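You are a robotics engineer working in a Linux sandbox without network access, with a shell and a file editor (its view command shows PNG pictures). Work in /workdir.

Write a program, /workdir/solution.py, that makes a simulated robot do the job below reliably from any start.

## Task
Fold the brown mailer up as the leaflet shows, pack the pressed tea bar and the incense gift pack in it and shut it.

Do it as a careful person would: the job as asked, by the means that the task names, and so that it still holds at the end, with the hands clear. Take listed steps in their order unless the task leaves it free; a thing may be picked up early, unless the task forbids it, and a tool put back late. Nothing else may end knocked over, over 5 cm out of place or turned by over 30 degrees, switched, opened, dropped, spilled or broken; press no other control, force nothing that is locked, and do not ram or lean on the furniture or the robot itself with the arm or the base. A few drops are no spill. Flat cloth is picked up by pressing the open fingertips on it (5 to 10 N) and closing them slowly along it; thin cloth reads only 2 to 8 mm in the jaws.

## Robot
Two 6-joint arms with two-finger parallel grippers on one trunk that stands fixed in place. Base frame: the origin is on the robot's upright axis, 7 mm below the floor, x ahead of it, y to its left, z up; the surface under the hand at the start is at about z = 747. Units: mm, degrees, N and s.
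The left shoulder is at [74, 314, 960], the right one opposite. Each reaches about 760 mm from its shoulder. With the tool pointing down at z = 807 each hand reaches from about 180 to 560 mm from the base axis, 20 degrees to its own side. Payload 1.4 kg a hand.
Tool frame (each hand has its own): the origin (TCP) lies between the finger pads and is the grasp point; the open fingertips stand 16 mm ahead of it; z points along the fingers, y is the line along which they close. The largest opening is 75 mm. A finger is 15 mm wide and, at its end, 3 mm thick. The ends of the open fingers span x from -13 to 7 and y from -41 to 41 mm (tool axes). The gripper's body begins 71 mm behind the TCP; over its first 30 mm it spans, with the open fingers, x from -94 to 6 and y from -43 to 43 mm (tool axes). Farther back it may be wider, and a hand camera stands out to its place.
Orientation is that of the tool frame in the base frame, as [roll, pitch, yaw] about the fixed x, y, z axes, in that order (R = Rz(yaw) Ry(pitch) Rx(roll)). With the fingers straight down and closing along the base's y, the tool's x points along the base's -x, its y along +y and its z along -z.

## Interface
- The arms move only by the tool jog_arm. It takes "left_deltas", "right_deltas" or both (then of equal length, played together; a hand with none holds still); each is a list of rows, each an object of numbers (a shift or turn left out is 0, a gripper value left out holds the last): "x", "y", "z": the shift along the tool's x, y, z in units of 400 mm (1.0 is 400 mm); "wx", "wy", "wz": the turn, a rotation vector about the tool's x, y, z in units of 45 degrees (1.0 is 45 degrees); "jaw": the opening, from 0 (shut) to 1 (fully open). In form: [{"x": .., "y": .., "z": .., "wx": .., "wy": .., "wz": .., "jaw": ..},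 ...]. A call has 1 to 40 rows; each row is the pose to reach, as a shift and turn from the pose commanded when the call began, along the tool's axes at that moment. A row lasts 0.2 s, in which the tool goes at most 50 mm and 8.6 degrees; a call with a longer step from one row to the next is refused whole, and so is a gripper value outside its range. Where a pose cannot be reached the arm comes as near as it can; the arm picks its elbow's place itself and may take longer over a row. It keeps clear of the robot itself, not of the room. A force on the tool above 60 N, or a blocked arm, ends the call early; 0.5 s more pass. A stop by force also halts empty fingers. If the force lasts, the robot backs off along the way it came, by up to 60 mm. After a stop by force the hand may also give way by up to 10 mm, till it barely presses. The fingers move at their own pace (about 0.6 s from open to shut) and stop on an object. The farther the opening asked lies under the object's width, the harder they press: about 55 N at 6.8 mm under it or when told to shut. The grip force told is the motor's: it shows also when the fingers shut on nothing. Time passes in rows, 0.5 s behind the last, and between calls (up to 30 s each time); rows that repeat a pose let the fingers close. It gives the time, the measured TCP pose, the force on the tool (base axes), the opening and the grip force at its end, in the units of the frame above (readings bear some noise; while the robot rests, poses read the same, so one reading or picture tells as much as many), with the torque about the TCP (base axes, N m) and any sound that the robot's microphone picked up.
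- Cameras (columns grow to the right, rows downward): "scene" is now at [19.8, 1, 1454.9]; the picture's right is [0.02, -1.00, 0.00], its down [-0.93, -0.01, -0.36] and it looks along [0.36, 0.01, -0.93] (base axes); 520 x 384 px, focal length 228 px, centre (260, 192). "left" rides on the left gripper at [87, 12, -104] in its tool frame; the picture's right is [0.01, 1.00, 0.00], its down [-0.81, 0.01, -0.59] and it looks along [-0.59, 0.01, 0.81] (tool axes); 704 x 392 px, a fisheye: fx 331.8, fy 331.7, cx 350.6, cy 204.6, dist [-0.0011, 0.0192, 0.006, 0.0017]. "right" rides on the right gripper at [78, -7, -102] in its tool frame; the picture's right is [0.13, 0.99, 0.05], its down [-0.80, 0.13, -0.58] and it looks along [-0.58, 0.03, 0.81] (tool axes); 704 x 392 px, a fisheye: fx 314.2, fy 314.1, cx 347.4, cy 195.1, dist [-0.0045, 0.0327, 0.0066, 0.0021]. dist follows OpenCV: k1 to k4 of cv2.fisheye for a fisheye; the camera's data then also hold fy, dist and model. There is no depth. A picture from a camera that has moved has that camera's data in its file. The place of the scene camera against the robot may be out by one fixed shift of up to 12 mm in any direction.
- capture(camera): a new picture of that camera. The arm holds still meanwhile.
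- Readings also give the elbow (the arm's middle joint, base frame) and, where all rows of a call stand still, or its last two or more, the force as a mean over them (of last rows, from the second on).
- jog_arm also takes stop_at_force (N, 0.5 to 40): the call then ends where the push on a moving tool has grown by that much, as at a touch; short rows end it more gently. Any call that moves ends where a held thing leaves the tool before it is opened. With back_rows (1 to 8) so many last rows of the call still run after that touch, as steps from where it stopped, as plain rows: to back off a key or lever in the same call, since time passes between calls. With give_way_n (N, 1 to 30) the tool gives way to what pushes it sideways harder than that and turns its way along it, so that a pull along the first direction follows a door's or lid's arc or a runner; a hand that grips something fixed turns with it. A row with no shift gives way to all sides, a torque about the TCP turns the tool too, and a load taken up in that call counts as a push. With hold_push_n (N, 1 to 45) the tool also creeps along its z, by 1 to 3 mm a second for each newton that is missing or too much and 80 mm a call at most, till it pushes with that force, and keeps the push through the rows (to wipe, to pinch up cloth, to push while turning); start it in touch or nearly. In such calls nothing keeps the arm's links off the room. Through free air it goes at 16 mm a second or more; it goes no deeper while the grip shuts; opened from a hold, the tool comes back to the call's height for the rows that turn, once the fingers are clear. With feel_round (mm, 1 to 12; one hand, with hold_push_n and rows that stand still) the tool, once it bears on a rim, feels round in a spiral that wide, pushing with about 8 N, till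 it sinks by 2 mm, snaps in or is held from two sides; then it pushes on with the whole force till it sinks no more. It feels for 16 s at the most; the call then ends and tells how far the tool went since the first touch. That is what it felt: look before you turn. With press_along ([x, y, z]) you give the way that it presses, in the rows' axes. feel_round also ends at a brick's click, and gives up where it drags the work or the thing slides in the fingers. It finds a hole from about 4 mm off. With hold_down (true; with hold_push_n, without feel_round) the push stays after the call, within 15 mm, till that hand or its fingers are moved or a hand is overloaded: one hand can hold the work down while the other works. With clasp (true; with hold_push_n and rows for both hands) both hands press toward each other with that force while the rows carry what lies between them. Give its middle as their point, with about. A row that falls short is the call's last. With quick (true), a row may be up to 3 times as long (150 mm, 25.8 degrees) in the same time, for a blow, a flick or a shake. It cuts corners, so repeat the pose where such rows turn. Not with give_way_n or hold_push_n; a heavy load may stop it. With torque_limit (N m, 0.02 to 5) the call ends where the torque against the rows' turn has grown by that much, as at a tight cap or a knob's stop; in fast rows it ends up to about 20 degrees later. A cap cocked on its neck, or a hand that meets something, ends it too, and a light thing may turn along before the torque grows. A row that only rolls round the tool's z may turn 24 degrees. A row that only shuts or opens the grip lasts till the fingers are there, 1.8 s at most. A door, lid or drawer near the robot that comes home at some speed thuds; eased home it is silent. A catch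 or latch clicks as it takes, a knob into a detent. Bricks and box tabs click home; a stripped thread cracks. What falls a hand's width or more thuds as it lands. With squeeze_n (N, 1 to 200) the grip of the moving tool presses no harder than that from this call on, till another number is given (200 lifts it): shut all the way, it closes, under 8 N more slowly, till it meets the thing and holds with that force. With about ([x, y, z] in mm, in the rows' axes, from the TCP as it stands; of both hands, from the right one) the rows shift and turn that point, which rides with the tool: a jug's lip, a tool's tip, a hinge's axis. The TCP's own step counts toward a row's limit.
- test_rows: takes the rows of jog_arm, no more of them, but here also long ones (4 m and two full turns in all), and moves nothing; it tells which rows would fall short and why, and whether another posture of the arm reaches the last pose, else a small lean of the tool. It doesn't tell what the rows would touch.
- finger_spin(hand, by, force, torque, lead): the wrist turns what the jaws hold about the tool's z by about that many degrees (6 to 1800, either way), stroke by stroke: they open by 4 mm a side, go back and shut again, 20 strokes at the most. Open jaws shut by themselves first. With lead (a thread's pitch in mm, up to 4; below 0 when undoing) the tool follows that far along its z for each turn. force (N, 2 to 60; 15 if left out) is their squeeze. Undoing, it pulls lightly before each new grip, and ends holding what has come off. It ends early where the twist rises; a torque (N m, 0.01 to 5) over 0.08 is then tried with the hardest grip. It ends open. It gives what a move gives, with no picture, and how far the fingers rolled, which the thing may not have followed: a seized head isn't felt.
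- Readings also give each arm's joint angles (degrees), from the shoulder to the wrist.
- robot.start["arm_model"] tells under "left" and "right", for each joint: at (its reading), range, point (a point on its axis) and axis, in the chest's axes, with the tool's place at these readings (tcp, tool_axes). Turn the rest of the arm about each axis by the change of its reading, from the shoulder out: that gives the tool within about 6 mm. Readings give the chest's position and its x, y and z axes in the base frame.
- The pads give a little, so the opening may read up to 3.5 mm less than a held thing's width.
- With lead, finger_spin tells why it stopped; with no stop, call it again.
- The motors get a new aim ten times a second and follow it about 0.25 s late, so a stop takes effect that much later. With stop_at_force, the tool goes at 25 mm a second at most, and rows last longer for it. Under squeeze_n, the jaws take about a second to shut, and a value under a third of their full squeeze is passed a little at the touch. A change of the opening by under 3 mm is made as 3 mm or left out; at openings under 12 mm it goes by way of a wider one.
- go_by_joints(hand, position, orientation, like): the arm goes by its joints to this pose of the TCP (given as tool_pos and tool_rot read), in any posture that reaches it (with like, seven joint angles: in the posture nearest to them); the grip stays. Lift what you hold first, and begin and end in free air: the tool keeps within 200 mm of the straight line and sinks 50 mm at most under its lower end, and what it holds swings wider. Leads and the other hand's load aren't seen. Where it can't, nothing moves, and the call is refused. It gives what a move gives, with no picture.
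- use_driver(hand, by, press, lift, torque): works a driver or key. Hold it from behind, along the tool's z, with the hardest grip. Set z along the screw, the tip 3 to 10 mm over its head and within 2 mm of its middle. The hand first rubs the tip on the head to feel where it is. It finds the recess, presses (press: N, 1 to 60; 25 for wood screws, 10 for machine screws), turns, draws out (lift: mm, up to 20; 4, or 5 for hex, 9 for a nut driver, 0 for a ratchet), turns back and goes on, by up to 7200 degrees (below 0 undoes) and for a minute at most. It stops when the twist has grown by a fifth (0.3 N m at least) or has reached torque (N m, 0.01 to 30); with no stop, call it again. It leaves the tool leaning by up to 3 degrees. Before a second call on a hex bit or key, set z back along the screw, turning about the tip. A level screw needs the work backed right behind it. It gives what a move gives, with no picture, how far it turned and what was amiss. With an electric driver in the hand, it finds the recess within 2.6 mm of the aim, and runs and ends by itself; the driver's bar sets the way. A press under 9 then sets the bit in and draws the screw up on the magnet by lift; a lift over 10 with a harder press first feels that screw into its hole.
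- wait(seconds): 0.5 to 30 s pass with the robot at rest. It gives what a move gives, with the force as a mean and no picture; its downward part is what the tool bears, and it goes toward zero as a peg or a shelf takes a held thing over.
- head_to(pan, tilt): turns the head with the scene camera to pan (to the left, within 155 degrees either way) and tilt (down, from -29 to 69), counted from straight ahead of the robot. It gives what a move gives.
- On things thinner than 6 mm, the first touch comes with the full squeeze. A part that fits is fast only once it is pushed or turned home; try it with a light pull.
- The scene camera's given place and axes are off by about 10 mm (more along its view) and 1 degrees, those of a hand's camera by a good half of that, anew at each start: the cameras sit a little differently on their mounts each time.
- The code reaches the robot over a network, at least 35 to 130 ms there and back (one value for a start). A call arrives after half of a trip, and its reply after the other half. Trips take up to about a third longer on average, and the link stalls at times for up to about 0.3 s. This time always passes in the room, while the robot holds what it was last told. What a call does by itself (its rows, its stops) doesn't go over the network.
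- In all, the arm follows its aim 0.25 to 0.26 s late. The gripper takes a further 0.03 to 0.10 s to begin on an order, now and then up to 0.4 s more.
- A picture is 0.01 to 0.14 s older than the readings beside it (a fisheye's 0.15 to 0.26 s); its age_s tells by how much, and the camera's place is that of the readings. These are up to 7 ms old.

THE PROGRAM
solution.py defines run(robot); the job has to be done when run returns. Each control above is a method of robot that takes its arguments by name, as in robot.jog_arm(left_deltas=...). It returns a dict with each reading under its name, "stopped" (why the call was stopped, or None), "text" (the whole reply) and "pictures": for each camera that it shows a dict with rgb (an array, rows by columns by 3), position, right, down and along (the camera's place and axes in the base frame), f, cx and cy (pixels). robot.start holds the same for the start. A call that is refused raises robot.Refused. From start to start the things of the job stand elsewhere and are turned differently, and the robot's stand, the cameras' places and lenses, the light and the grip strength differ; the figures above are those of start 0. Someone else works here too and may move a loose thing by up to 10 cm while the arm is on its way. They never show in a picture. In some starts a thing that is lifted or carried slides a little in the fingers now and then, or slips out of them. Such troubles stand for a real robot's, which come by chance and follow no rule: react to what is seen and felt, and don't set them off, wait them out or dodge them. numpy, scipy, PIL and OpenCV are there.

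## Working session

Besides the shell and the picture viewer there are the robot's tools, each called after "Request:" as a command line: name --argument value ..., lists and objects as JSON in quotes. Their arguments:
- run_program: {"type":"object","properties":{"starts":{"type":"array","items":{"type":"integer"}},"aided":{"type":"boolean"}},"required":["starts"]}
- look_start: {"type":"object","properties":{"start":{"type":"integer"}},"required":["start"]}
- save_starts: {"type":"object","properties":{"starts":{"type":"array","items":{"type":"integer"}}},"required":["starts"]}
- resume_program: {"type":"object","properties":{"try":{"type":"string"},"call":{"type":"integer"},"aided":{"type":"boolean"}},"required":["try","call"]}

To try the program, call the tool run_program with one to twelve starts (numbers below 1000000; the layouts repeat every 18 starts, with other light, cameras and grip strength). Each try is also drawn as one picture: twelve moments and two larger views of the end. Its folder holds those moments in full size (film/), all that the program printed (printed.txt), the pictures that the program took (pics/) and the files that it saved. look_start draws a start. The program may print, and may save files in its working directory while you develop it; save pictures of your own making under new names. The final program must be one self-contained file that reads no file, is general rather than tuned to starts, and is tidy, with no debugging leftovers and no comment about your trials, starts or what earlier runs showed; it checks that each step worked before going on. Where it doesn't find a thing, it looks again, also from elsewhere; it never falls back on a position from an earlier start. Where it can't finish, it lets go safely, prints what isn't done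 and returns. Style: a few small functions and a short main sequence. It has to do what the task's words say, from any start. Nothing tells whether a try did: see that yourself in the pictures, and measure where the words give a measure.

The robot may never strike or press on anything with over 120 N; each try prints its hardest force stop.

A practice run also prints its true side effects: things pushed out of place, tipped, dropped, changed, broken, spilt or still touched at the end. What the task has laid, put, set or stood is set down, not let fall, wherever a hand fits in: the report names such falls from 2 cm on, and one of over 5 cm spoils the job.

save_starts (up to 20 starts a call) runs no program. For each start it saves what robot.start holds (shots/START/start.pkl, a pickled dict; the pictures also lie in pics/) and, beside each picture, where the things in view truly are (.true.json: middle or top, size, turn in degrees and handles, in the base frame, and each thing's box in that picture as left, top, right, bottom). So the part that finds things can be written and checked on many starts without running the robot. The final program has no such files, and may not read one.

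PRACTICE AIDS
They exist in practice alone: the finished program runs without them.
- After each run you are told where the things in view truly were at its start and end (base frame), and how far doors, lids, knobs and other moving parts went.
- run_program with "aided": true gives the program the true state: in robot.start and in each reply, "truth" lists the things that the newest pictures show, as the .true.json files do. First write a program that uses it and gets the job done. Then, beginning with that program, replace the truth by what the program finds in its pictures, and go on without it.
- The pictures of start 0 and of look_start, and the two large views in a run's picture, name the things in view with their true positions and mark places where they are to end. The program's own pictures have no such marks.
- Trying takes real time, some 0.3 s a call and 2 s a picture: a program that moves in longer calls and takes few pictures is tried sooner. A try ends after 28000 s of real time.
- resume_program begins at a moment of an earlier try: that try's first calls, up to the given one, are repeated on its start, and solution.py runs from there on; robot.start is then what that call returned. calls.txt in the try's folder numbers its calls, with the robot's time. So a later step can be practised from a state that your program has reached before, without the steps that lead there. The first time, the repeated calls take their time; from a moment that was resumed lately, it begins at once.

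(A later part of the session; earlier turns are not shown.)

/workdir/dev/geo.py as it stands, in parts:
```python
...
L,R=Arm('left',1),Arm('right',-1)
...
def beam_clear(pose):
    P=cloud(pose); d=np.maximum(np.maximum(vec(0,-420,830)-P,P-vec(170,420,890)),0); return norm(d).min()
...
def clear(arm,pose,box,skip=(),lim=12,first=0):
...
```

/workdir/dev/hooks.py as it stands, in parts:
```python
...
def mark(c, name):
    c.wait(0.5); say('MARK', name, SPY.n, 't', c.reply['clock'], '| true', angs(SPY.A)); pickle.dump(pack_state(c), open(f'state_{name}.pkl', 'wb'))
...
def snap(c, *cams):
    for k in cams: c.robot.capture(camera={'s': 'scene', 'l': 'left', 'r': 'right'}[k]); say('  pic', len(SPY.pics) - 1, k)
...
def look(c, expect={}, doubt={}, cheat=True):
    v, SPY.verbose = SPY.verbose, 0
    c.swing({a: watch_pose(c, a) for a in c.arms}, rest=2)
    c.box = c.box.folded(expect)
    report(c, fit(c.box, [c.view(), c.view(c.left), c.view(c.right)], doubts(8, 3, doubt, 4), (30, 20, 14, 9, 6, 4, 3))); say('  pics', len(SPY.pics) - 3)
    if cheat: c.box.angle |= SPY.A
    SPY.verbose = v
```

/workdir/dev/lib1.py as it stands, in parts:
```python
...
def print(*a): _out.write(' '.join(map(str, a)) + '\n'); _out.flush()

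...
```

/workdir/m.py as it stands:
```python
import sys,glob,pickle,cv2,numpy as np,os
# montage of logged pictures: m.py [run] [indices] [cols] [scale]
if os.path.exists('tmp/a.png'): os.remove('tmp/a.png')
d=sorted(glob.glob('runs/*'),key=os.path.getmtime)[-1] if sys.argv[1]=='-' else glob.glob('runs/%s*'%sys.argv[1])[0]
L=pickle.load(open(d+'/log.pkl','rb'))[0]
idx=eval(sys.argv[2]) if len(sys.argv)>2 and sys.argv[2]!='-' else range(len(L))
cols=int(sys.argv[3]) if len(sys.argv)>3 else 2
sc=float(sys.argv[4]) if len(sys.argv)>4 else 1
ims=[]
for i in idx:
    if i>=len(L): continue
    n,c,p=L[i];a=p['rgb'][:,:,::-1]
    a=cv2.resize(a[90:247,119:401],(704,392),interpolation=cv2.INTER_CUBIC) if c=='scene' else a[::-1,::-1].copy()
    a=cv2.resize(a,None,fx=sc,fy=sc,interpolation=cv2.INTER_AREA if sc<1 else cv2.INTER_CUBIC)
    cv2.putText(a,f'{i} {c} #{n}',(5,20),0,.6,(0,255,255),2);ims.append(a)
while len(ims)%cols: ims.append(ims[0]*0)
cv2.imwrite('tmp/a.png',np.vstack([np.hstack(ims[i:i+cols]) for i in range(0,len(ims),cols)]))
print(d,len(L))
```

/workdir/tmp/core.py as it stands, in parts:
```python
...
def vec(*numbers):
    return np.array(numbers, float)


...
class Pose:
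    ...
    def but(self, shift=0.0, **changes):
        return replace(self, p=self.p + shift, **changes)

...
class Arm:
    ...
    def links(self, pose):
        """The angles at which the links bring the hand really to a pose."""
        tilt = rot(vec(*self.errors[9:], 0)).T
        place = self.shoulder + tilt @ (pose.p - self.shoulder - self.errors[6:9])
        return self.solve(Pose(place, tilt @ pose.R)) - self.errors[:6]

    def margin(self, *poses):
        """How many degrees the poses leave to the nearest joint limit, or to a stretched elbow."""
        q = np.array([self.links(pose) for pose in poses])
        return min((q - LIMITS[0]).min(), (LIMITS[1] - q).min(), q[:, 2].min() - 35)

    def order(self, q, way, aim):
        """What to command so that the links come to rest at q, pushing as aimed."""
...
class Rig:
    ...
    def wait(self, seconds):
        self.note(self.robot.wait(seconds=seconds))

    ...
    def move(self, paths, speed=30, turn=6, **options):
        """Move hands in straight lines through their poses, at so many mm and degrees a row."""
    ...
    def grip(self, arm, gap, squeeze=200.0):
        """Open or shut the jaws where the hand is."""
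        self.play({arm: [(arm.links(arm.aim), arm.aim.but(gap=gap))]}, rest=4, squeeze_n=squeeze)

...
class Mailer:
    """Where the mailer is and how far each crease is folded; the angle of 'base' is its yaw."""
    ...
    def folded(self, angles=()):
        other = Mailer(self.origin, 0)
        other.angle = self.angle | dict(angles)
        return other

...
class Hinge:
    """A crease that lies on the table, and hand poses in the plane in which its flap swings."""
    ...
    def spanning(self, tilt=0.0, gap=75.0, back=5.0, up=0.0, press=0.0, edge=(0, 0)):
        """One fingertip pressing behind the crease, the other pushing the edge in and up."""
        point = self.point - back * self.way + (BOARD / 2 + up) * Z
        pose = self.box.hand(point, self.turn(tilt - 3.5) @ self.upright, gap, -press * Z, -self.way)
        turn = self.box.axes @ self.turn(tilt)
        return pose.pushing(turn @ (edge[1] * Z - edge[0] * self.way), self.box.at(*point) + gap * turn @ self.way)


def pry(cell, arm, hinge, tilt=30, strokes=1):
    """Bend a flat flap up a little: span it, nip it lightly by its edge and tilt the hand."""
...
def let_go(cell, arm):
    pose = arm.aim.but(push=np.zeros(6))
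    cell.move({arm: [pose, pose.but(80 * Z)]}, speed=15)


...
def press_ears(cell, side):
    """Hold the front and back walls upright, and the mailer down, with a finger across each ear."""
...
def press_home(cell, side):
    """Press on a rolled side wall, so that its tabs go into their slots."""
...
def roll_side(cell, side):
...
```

Request:
resume_program --try "032_start17" --call 224 --aided true

```text
start 17: the program ran to its end; ended at 666 s after 41 calls; force stops 0; side effects: none; picture: runs/038_start17/film.png
truly, at the start (base frame, mm): brown mailer middle [395.0, 37.0, 735.0], turned -88.0 degrees; pressed tea bar middle [402.0, 321.0, 743.0], turned -76.0 degrees; brown mailer inside top [399.0, 37.0, 736.0], turned -88.0 degrees; incense gift pack middle [464.0, -356.0, 742.0], turned -45.0 degrees; brown mailer right inner wall middle [402.0, -156.0, 735.0], turned to 0.0 degrees (shut 90.0, open 0.0); brown mailer left outer wall middle [391.0, 165.0, 735.0], turned to -0.0 degrees (shut 90.0, open 0.0); brown mailer right wall top middle [401.0, -124.0, 735.0], turned to 0.0 degrees (shut 90.0, open 0.0); brown mailer left wall top middle [390.0, 198.0, 735.0], turned to 0.0 degrees (shut 90.0, open 0.0); brown mailer left front ear middle [309.0, 153.0, 735.0], turned to -0.0 degrees (shut 90.0, open 0.0); brown mailer right outer wall middle [400.0, -91.0, 735.0], turned to -0.0 degrees (shut 90.0, open 0.0); brown mailer left inner wall middle [388.0, 230.0, 735.0], turned to 0.0 degrees (shut 90.0, open 0.0); brown mailer right front ear middle [317.0, -84.0, 735.0], turned to -0.0 degrees (shut 90.0, open 0.0); brown mailer left back ear middle [473.0, 158.0, 735.0], turned to 0.0 degrees (shut 90.0, open 0.0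); brown mailer right back ear middle [482.0, -79.0, 735.0], turned to 0.0 degrees (shut 90.0, open 0.0); brown mailer front wall middle [312.0, 34.0, 735.0], turned to 0.0 degrees (shut 90.0, open 0.0); brown mailer back wall middle [479.0, 40.0, 735.0], turned to -0.0 degrees (shut 90.0, open 0.0)
truly, at the end (base frame, mm): brown mailer middle [411.0, 6.0, 735.0], turned -90.0 degrees; pressed tea bar middle [402.0, 321.0, 743.0], turned -76.0 degrees; brown mailer inside top [415.0, 6.0, 736.0], turned -90.0 degrees; incense gift pack middle [464.0, -356.0, 742.0], turned -45.0 degrees; brown mailer left inner wall middle [411.0, 199.0, 735.0], turned to 0.3 degrees (shut 90.0, open 0.0); brown mailer left wall top middle [411.0, 167.0, 735.0], turned to -0.3 degrees (shut 90.0, open 0.0); brown mailer left lid wing middle [478.0, 115.0, 846.0], turned to 0.5 degrees (shut 90.0, open 0.0); brown mailer right wall top middle [411.0, -89.0, 795.0], turned to 76.9 degrees (shut 90.0, open 0.0); brown mailer right lid wing middle [477.0, -102.0, 846.0], turned to 0.0 degrees (shut 90.0, open 0.0); brown mailer left front ear middle [379.0, 101.0, 764.0], turned to 90.1 degrees (shut 90.0, open 0.0); brown mailer left outer wall middle [411.0, 134.0, 735.0], turned to 0.3 degrees (shut 90.0, open 0.0); brown mailer right outer wall middle [411.0, -92.0, 765.0], turned to 89.6 degrees (shut 90.0, open 0.0); brown mailer right inner wall middle [411.0, -85.0, 766.0], turned to 102.2 degrees (shut 90.0, open 0.0); brown mailer left back ear middle [444.0, 103.0, 765.0], turned to 86.8 degrees (shut 90.0, open 0.0); brown mailer right back ear middle [444.0, -89.0, 765.0], turned to 89.4 degrees (shut 90.0, open 0.0); brown mailer front wall middle [355.0, 6.0, 764.0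], turned to 86.8 degrees (shut 90.0, open 0.0)
truly, parts that move: brown mailer right inner wall turns from 90 (shut) to 0 (open) degrees: 0 at the start, 0 to 107.8 on the way, 102.2 at the end; brown mailer left outer wall turns from 90 (shut) to 0 (open) degrees: -0 at the start, -0 to 0.6 on the way, 0.3 at the end; brown mailer right wall top turns from 90 (shut) to 0 (open) degrees: 0 at the start, 0 to 99.2 on the way, 76.9 at the end; brown mailer left wall top turns from 90 (shut) to 0 (open) degrees: 0 at the start, -0.3 to 0 on the way, -0.3 at the end; brown mailer left front ear turns from 90 (shut) to 0 (open) degrees: -0 at the start, -0 to 91 on the way, 90.1 at the end; brown mailer right outer wall turns from 90 (shut) to 0 (open) degrees: -0 at the start, -0 to 90.4 on the way, 89.6 at the end; brown mailer left inner wall turns from 90 (shut) to 0 (open) degrees: 0 at the start, 0 to 0.3 on the way, 0.3 at the end; brown mailer right front ear turns from 90 (shut) to 0 (open) degrees: -0 at the start, -0 to 90 on the way, 89.5 at the end
```

```bash
cd /workdir && ./o 90; python3 m.py - "range(3,9)" 3 0.7
```

```text
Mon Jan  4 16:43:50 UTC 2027
/workdir/runs/038_start17
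  fit 728 origin [401.2   4.6 730.7] err [-7.8 -1.4] -0.0 | yaw=-90 F=82 B=70 Tk=13 Rfe=87 Rbe=86 Ri=11 Lfe=90 Lbe=86 | true F=82 B=70 Tk=13 Rfe=88 Rbe=84 Ri=12 Lfe=90 Lbe=87
  pics 0
233 l[-166.4    9.8  103.6] F[ 1 -1  1] g55.7/0 | Ri=12 Lbe=87 Lfe=90 Rfe=88 Rbe=84 F=82 B=70 M(409, 6, 735, -90, 0)
234 l[-76.5   5.   68.7] F[0 0 2] g55.7/0 | 
235 l[-79.6  -2.3  47.5] F[ 0 -1 20] g25.2/0 | B=90 F=87 M(410, 6, 735, -90, 0)
  pic 3 l
  pic 4 r
238 r[237.5 -11.   49.7] F[0 0 0] g0.0/44 | 
239 r[219.8  -9.1   1.9] F[7 0 2] g0.0/44 | 
240 r[114.1 -10.   99.4] F[ 1  1 -2] g0.0/44 | Ri=19 Rt=7 Ro=75 Rbe=88
241 r[102.   -8.   86.8] F[0 1 0] g35.0/0 | Ro=90 Rfe=90 Rbe=90
242 r[88.9 -5.  70.2] F[ 2 -2  4] g64.3/0 | Rt=25 Ri=29 Ro=90
243 r[79.4 -3.9 57.4] F[ 2 -3  3] g54.5/1 | Rt=53 Ri=30
244 r[79.2 -1.5 43.6] F[1 0 2] g44.9/1 | Rt=85 Ri=29
245 r[79.7 -0.5 33.1] F[ 3 -1  3] g40.3/1 | Ri=34 Rt=99 Lfe=91
246 r[85.4  0.1 25.8] F[ 2 -2  4] g28.1/1 | Ri=55 Lbe=87
247 r[86.4  0.  23.1] F[ 0 -2  7] g24.7/4 | Ri=59
248 r[89.8  0.6 24.8] F[0 1 0] g15.6/4 | Ri=100 Rt=71 Lfe=90 B=82 M(411, 6, 735, -90, 0) stopped in row 4 (right hand): the held thing left the tool; the commanded pose is now the measured one
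249 l[-76.   -2.2  53.1] F[-1 -3 21] g25.2/0 r[89.3  0.4 21.8] F[ 1 -1  6] g14.4/6 | Ri=101 Ro=90 Rt=72 Lbe=86 B=84
250 r[91.8  0.2 21.3] F[ 1 -1  5] g8.6/34 | Ri=108
  pic 5 s
252 | 
253 r[91.6 -6.5  9.7] F[0 0 0] g12.7/0 | Ri=103 Rt=76
  pic 6 r
255 r[92.6 -8.   8.9] F[ 0 -1  0] g39.6/0 | 
256 r[ 94.8  -8.3 108.1] F[ 0 -1  0] g39.6/0 | 
  pic 7 r
258 l[-73.3   6.  128.4] F[-1  0 -2] g26.4/0 | Tk=12
  fit 864 origin [402.7   5.2 730.7] err [-8.3 -0.8] 0.1 | yaw=-90 F=86 B=82 Lid=2 Tk=13 Rfe=88 Rbe=87 Ro=89 Rt=88 Ri=88 Lfe=90 Lbe=87 Lw=2 | true F=87 B=84 Tk=12 Rfe=90 Rbe=89 Ro=90 Rt=77 Ri=102 Lfe=90 Lbe=87
  pics 8
265 | 
MARK side1 265 t 666.2 | true F=87 B=84 Tk=12 Rfe=90 Rbe=89 Ro=90 Rt=77 Ri=102 Lfe=90 Lbe=87
END 265 | true F=87 B=84 Tk=12 Rfe=90 Rbe=89 Ro=90 Rt=77 Ri=102 Lfe=90 Lbe=87
runs/038_start17 11
```

```bash
cd /workdir
cat > dev/t11.py <<'E'
def trial(c):
    SPY.verbose=1
    c.box.angle['back']=78
    press_ears(c,-1); c.wait(2)
    press_home(c,1); snap(c,'l','r'); c.wait(10)
    let_go(c,c.left); c.move({c.left:c.left.aim.but(100*Y)})
    pry(c,c.left,Hinge(c.box,('inner',-1),-30,forward=12),24)
    assert SPY.A['inner',-1]>5
    roll_side(c,-1); snap(c,'l')
    press_home(c,-1)
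    let_go(c,c.left);let_go(c,c.right)
    look(c,{(n,-1):88 for n in ('front ear','back ear','outer','top','inner')},{})
    mark(c,'tray')
E
./mk t11 038 side1
```

```text
resume 038_start17 265
```

Request:
resume_program --try "038_start17" --call 265 --aided true

```text
start 17: the program ran to its end; ended at 733 s after 24 calls; force stops 0; side effects: gift mailer right roll is still touched; picture: runs/039_start17/film.png
truly, at the start (base frame, mm): brown mailer middle [395.0, 37.0, 735.0], turned -88.0 degrees; pressed tea bar middle [402.0, 321.0, 743.0], turned -76.0 degrees; brown mailer inside top [399.0, 37.0, 736.0], turned -88.0 degrees; incense gift pack middle [464.0, -356.0, 742.0], turned -45.0 degrees; brown mailer right inner wall middle [402.0, -156.0, 735.0], turned to 0.0 degrees (shut 90.0, open 0.0); brown mailer left outer wall middle [391.0, 165.0, 735.0], turned to -0.0 degrees (shut 90.0, open 0.0); brown mailer right wall top middle [401.0, -124.0, 735.0], turned to 0.0 degrees (shut 90.0, open 0.0); brown mailer left wall top middle [390.0, 198.0, 735.0], turned to 0.0 degrees (shut 90.0, open 0.0); brown mailer left front ear middle [309.0, 153.0, 735.0], turned to -0.0 degrees (shut 90.0, open 0.0); brown mailer right outer wall middle [400.0, -91.0, 735.0], turned to -0.0 degrees (shut 90.0, open 0.0); brown mailer left inner wall middle [388.0, 230.0, 735.0], turned to 0.0 degrees (shut 90.0, open 0.0); brown mailer right front ear middle [317.0, -84.0, 735.0], turned to -0.0 degrees (shut 90.0, open 0.0); brown mailer left back ear middle [473.0, 158.0, 735.0], turned to 0.0 degrees (shut 90.0, open 0.0); brown mailer right back ear middle [482.0, -79.0, 735.0], turned to 0.0 degrees (shut 90.0, open 0.0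); brown mailer front wall middle [312.0, 34.0, 735.0], turned to 0.0 degrees (shut 90.0, open 0.0); brown mailer back wall middle [479.0, 40.0, 735.0], turned to -0.0 degrees (shut 90.0, open 0.0)
truly, at the end (base frame, mm): brown mailer middle [415.0, 7.0, 735.0], turned -91.0 degrees; pressed tea bar middle [402.0, 321.0, 743.0], turned -76.0 degrees; brown mailer inside top [419.0, 7.0, 736.0], turned -91.0 degrees; incense gift pack middle [464.0, -356.0, 742.0], turned -45.0 degrees; brown mailer right wall top middle [413.0, -88.0, 794.0], turned to 92.4 degrees (shut 90.0, open 0.0); brown mailer right inner wall middle [413.0, -85.0, 765.0], turned to 88.1 degrees (shut 90.0, open 0.0); brown mailer right outer wall middle [413.0, -92.0, 765.0], turned to 89.6 degrees (shut 90.0, open 0.0); brown mailer right front ear middle [382.0, -88.0, 763.0], turned to 89.5 degrees (shut 90.0, open 0.0); brown mailer right back ear middle [443.0, -89.0, 764.0], turned to 89.5 degrees (shut 90.0, open 0.0); brown mailer right lid wing middle [470.0, -103.0, 847.0], turned to 0.0 degrees (shut 90.0, open 0.0); brown mailer left inner wall middle [419.0, 200.0, 735.0], turned to 0.1 degrees (shut 90.0, open 0.0); brown mailer left wall top middle [418.0, 168.0, 735.0], turned to -0.1 degrees (shut 90.0, open 0.0); brown mailer front wall middle [361.0, 8.0, 764.0], turned to 90.1 degrees (shut 90.0, open 0.0); brown mailer left front ear middle [387.0, 102.0, 763.0], turned to 90.2 degrees (shut 90.0, open 0.0); brown mailer left outer wall middle [418.0, 135.0, 735.0], turned to -0.0 degrees (shut 90.0, open 0.0); brown mailer lid middle [472.0, 6.0, 846.0], turned to -1.4 degrees (shut 90.0, open 0.0)
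truly, parts that move: brown mailer right inner wall turns from 90 (shut) to 0 (open) degrees: 0 at the start, 0 to 107.8 on the way, 88.1 at the end; brown mailer left outer wall turns from 90 (shut) to 0 (open) degrees: -0 at the start, -0.3 to 0.6 on the way, -0 at the end; brown mailer right wall top turns from 90 (shut) to 0 (open) degrees: 0 at the start, 0 to 99.2 on the way, 92.4 at the end; brown mailer left wall top turns from 90 (shut) to 0 (open) degrees: 0 at the start, -0.3 to 1.2 on the way, -0.1 at the end; brown mailer left front ear turns from 90 (shut) to 0 (open) degrees: -0 at the start, -0 to 91 on the way, 90.2 at the end; brown mailer right outer wall turns from 90 (shut) to 0 (open) degrees: -0 at the start, -0 to 90.4 on the way, 89.6 at the end; brown mailer left inner wall turns from 90 (shut) to 0 (open) degrees: 0 at the start, 0 to 0.5 on the way, 0.1 at the end; brown mailer right front ear turns from 90 (shut) to 0 (open) degrees: -0 at the start, -0 to 90 on the way, 89.5 at the end
```

```bash
cd /workdir && ./o 90; python3 m.py - - 3 0.7
```

```text
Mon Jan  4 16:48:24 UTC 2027
/workdir/runs/039_start17
267 l[-166.5    6.6   99.3] F[ 0 -2  1] g42.7/0 | Lbe=87 Lfe=90 B=84 F=87 Tk=12 Rt=77 M(411, 6, 735, -90, 0)
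268 l[-76.1   2.7  65.3] F[-1 -1  2] g42.7/0 | Ri=102
269 l[-79.7   3.6  47.8] F[-2 -2 19] g27.1/0 | B=91 F=90 M(415, 7, 735, -91, 0)
270 | 
271 r[166.5 -11.1 110.7] F[-1 -2  0] g39.6/0 | Ro=90
272 r[ 76.2 -10.2  74.1] F[0 1 1] g39.6/0 | Rfe=90 Rbe=90
273 r[ 77.6 -12.2  64.4] F[ 2 -1  6] g39.6/0 | Rt=81 Lbe=88 Ri=99 heard: click, click
274 r[ 78.  -13.1  63. ] F[ 1 -3 12] g39.6/0 | 
275 r[ 77.3 -14.1  61.8] F[ 0  0 20] g39.6/0 | Rt=92 Ri=89
276 r[ 77.9 -17.   58.5] F[-1 -1 28] g39.6/0 | 
  pic 0 l
  pic 1 r
279 | 
280 l[-73.7   6.2 135.1] F[ 0  1 -2] g27.4/0 | Lbe=87
281 l[-174.8    6.1  131.6] F[ 1 -3  0] g27.4/0 | 
282 l[-195.   -30.7   75.7] F[0 2 0] g74.9/0 | 
283 l[-195.7  -33.     3.6] F[ 0 -2  8] g74.9/0 | 
284 l[-194.9  -42.    -4. ] F[-1  2 27] g67.9/5 | Rt=92 Ri=88
285 l[-193.4  -40.6   -3.2] F[-2  1 27] g65.0/10 | 
286 l[-167.3  -37.9    1.3] F[ 5  0 22] g0.0/11 | Lt=1 B=89
287 l[-167.7  -36.7    2.2] F[ 4  0 23] g5.8/0 | 
288 l[-190.1  -29.     5.7] F[2 1 0] g74.6/0 | Lt=-0 Lid=-1
289 l[-195.5  -30.3   77.3] F[ 0 -1 -2] g74.6/0 | 
Traceback (most recent call last):
  File "solution.py", line 1174, in run
    trial(c)
    ~~~~~^^^
  File "solution.py", line 1198, in trial
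    assert SPY.A['inner',-1]>5
           ^^^^^^^^^^^^^^^^^^^
AssertionError

END 289 | true F=90 B=89 Tk=12 Rfe=90 Rbe=90 Ro=90 Rt=92 Ri=88 Lfe=90 Lbe=87
runs/039_start17 2
```

```bash
cd /workdir
python3 - <<'E'
import sys; sys.path.insert(0,'dev')
from geo import *
for B in (75,80,84):
 box=Mailer((402,0,733),-90).folded({'front':86,'back':B,'tuck':13})
 for f in (0,8):
  for t in (22,28):
    h=Hinge(box,('inner',-1),-10,forward=f);p=h.spanning(t,63,press=32); o=L.order(L.links(p),0,p); p0=h.spanning(0,63,press=32); print(B,f,t,round(L.margin(p)),round(beam_clear(o)),round(beam_clear(L.order(L.links(p0),0,p0))),clear(L,p,box,['base'],first=2))
box=Mailer((401,5,731),-90)
p=Hinge(box,('inner',-1),-30,forward=22).spanning(0,75,press=26); o=L.order(L.links(p),0,p); print(beam_clear(o),o.p+o.R@vec(87,12,-120))
E
```

```text
75 0 22 39 110 98 body/wingL:-8 motor/lid:-9 motor/tuck:-13 motor/wingL:-5
75 0 28 34 114 98 body/lid:5 body/back earL:9 body/wingL:-10 neck/wingL:11 motor/lid:-23 motor/tuck:-30 motor/wingL:-16
75 8 22 50 76 61 body/wingL:2 motor/lid:2 motor/tuck:-15 motor/wingL:5
75 8 28 45 81 61 body/lid:11 body/wingL:1 motor/lid:-8 motor/tuck:-18 motor/wingL:2
80 0 22 39 110 98 body/back earL:12 body/wingL:-15 neck/tuck:10 neck/wingL:4 motor/lid:-7 motor/tuck:-7 motor/wingL:-4
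80 0 28 34 114 98 body/lid:5 body/back earL:8 body/wingL:-16 neck/lid:8 neck/tuck:10 neck/wingL:4 motor/lid:-22 motor/tuck:-26 motor/wingL:-17
80 8 22 50 76 61 body/wingL:-3 motor/lid:-4 motor/tuck:-20 motor/wingL:0
80 8 28 45 81 61 body/lid:5 body/wingL:-4 motor/lid:-16 motor/tuck:-29 motor/wingL:-4
84 0 22 39 110 98 body/back earL:12 body/wingL:-21 neck/tuck:7 neck/wingL:-3 motor/lid:-2 motor/tuck:-2 motor/wingL:-2
84 0 28 34 114 98 body/lid:5 body/back earL:8 body/wingL:-22 neck/lid:1 neck/tuck:-4 neck/wingL:-3 wrist/tuck:6 motor/lid:-18 motor/tuck:-18 motor/wingL:-15
84 8 22 50 76 61 body/wingL:-9 motor/lid:-3 motor/tuck:-15 motor/wingL:0
84 8 28 45 81 61 body/lid:1 body/wingL:-9 motor/lid:-17 motor/tuck:-30 motor/wingL:-7
0.0 [179.3 252.5 811.2]
```

```bash
cd /workdir && ls && wc -l src/*.py dev/*.py && cat mk && cat o
```

```text
dev
dry.py
m.py
mk
o
pics
runs
shots
solution.py
src
start0
tmp
   99 src/1_math.py
  221 src/2_arm.py
  146 src/3_mailer.py
  216 src/4_vision.py
  143 src/5_cell.py
  275 src/6_moves.py
   13 dev/e1.py
   27 dev/e10.py
   29 dev/e2.py
   22 dev/e3.py
   25 dev/e4.py
   24 dev/e5.py
   34 dev/e6.py
   36 dev/e7.py
   20 dev/e8.py
   32 dev/e9.py
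   35 dev/geo.py
   89 dev/hooks.py
   94 dev/lib0.py
  104 dev/lib1.py
   26 dev/t1.py
   10 dev/t10.py
   13 dev/t11.py
   24 dev/t2.py
   20 dev/t3.py
   56 dev/t4.py
   22 dev/t5.py
   11 dev/t6.py
   14 dev/t7.py
   23 dev/t8.py
   17 dev/t9.py
 1920 total
#!/usr/bin/env python3
# mk final | mk EXP [RUNDIR STATE]
import sys,glob,base64,zlib,pickle,os
os.chdir('/workdir')
s=''.join(open(f).read() for f in sorted(glob.glob('src/*.py')))
open('tmp/core.py','w').write(s)
if sys.argv[1]=='final': s=''.join(l for l in s.splitlines(True) if '#DEV' not in l)
else:
    st=None
    if len(sys.argv)>2:
        d=glob.glob('runs/%s*'%sys.argv[2])[0];b=open(f'{d}/state_{sys.argv[3]}.pkl','rb').read();st=base64.b64encode(zlib.compress(b));print('resume',d[5:],pickle.loads(b)['n'])
    s+=open('dev/hooks.py').read()+f'STATE = {st}\n'+open(f'dev/{sys.argv[1]}.py').read()
compile(s,'solution.py','exec');open('solution.py','w').write(s)
#!/bin/bash
d=$(ls -dt /workdir/runs/* | head -1); date; echo $d; cat $d/out.txt | tail -n ${1:-80}; tail -5 $d/printed.txt
```

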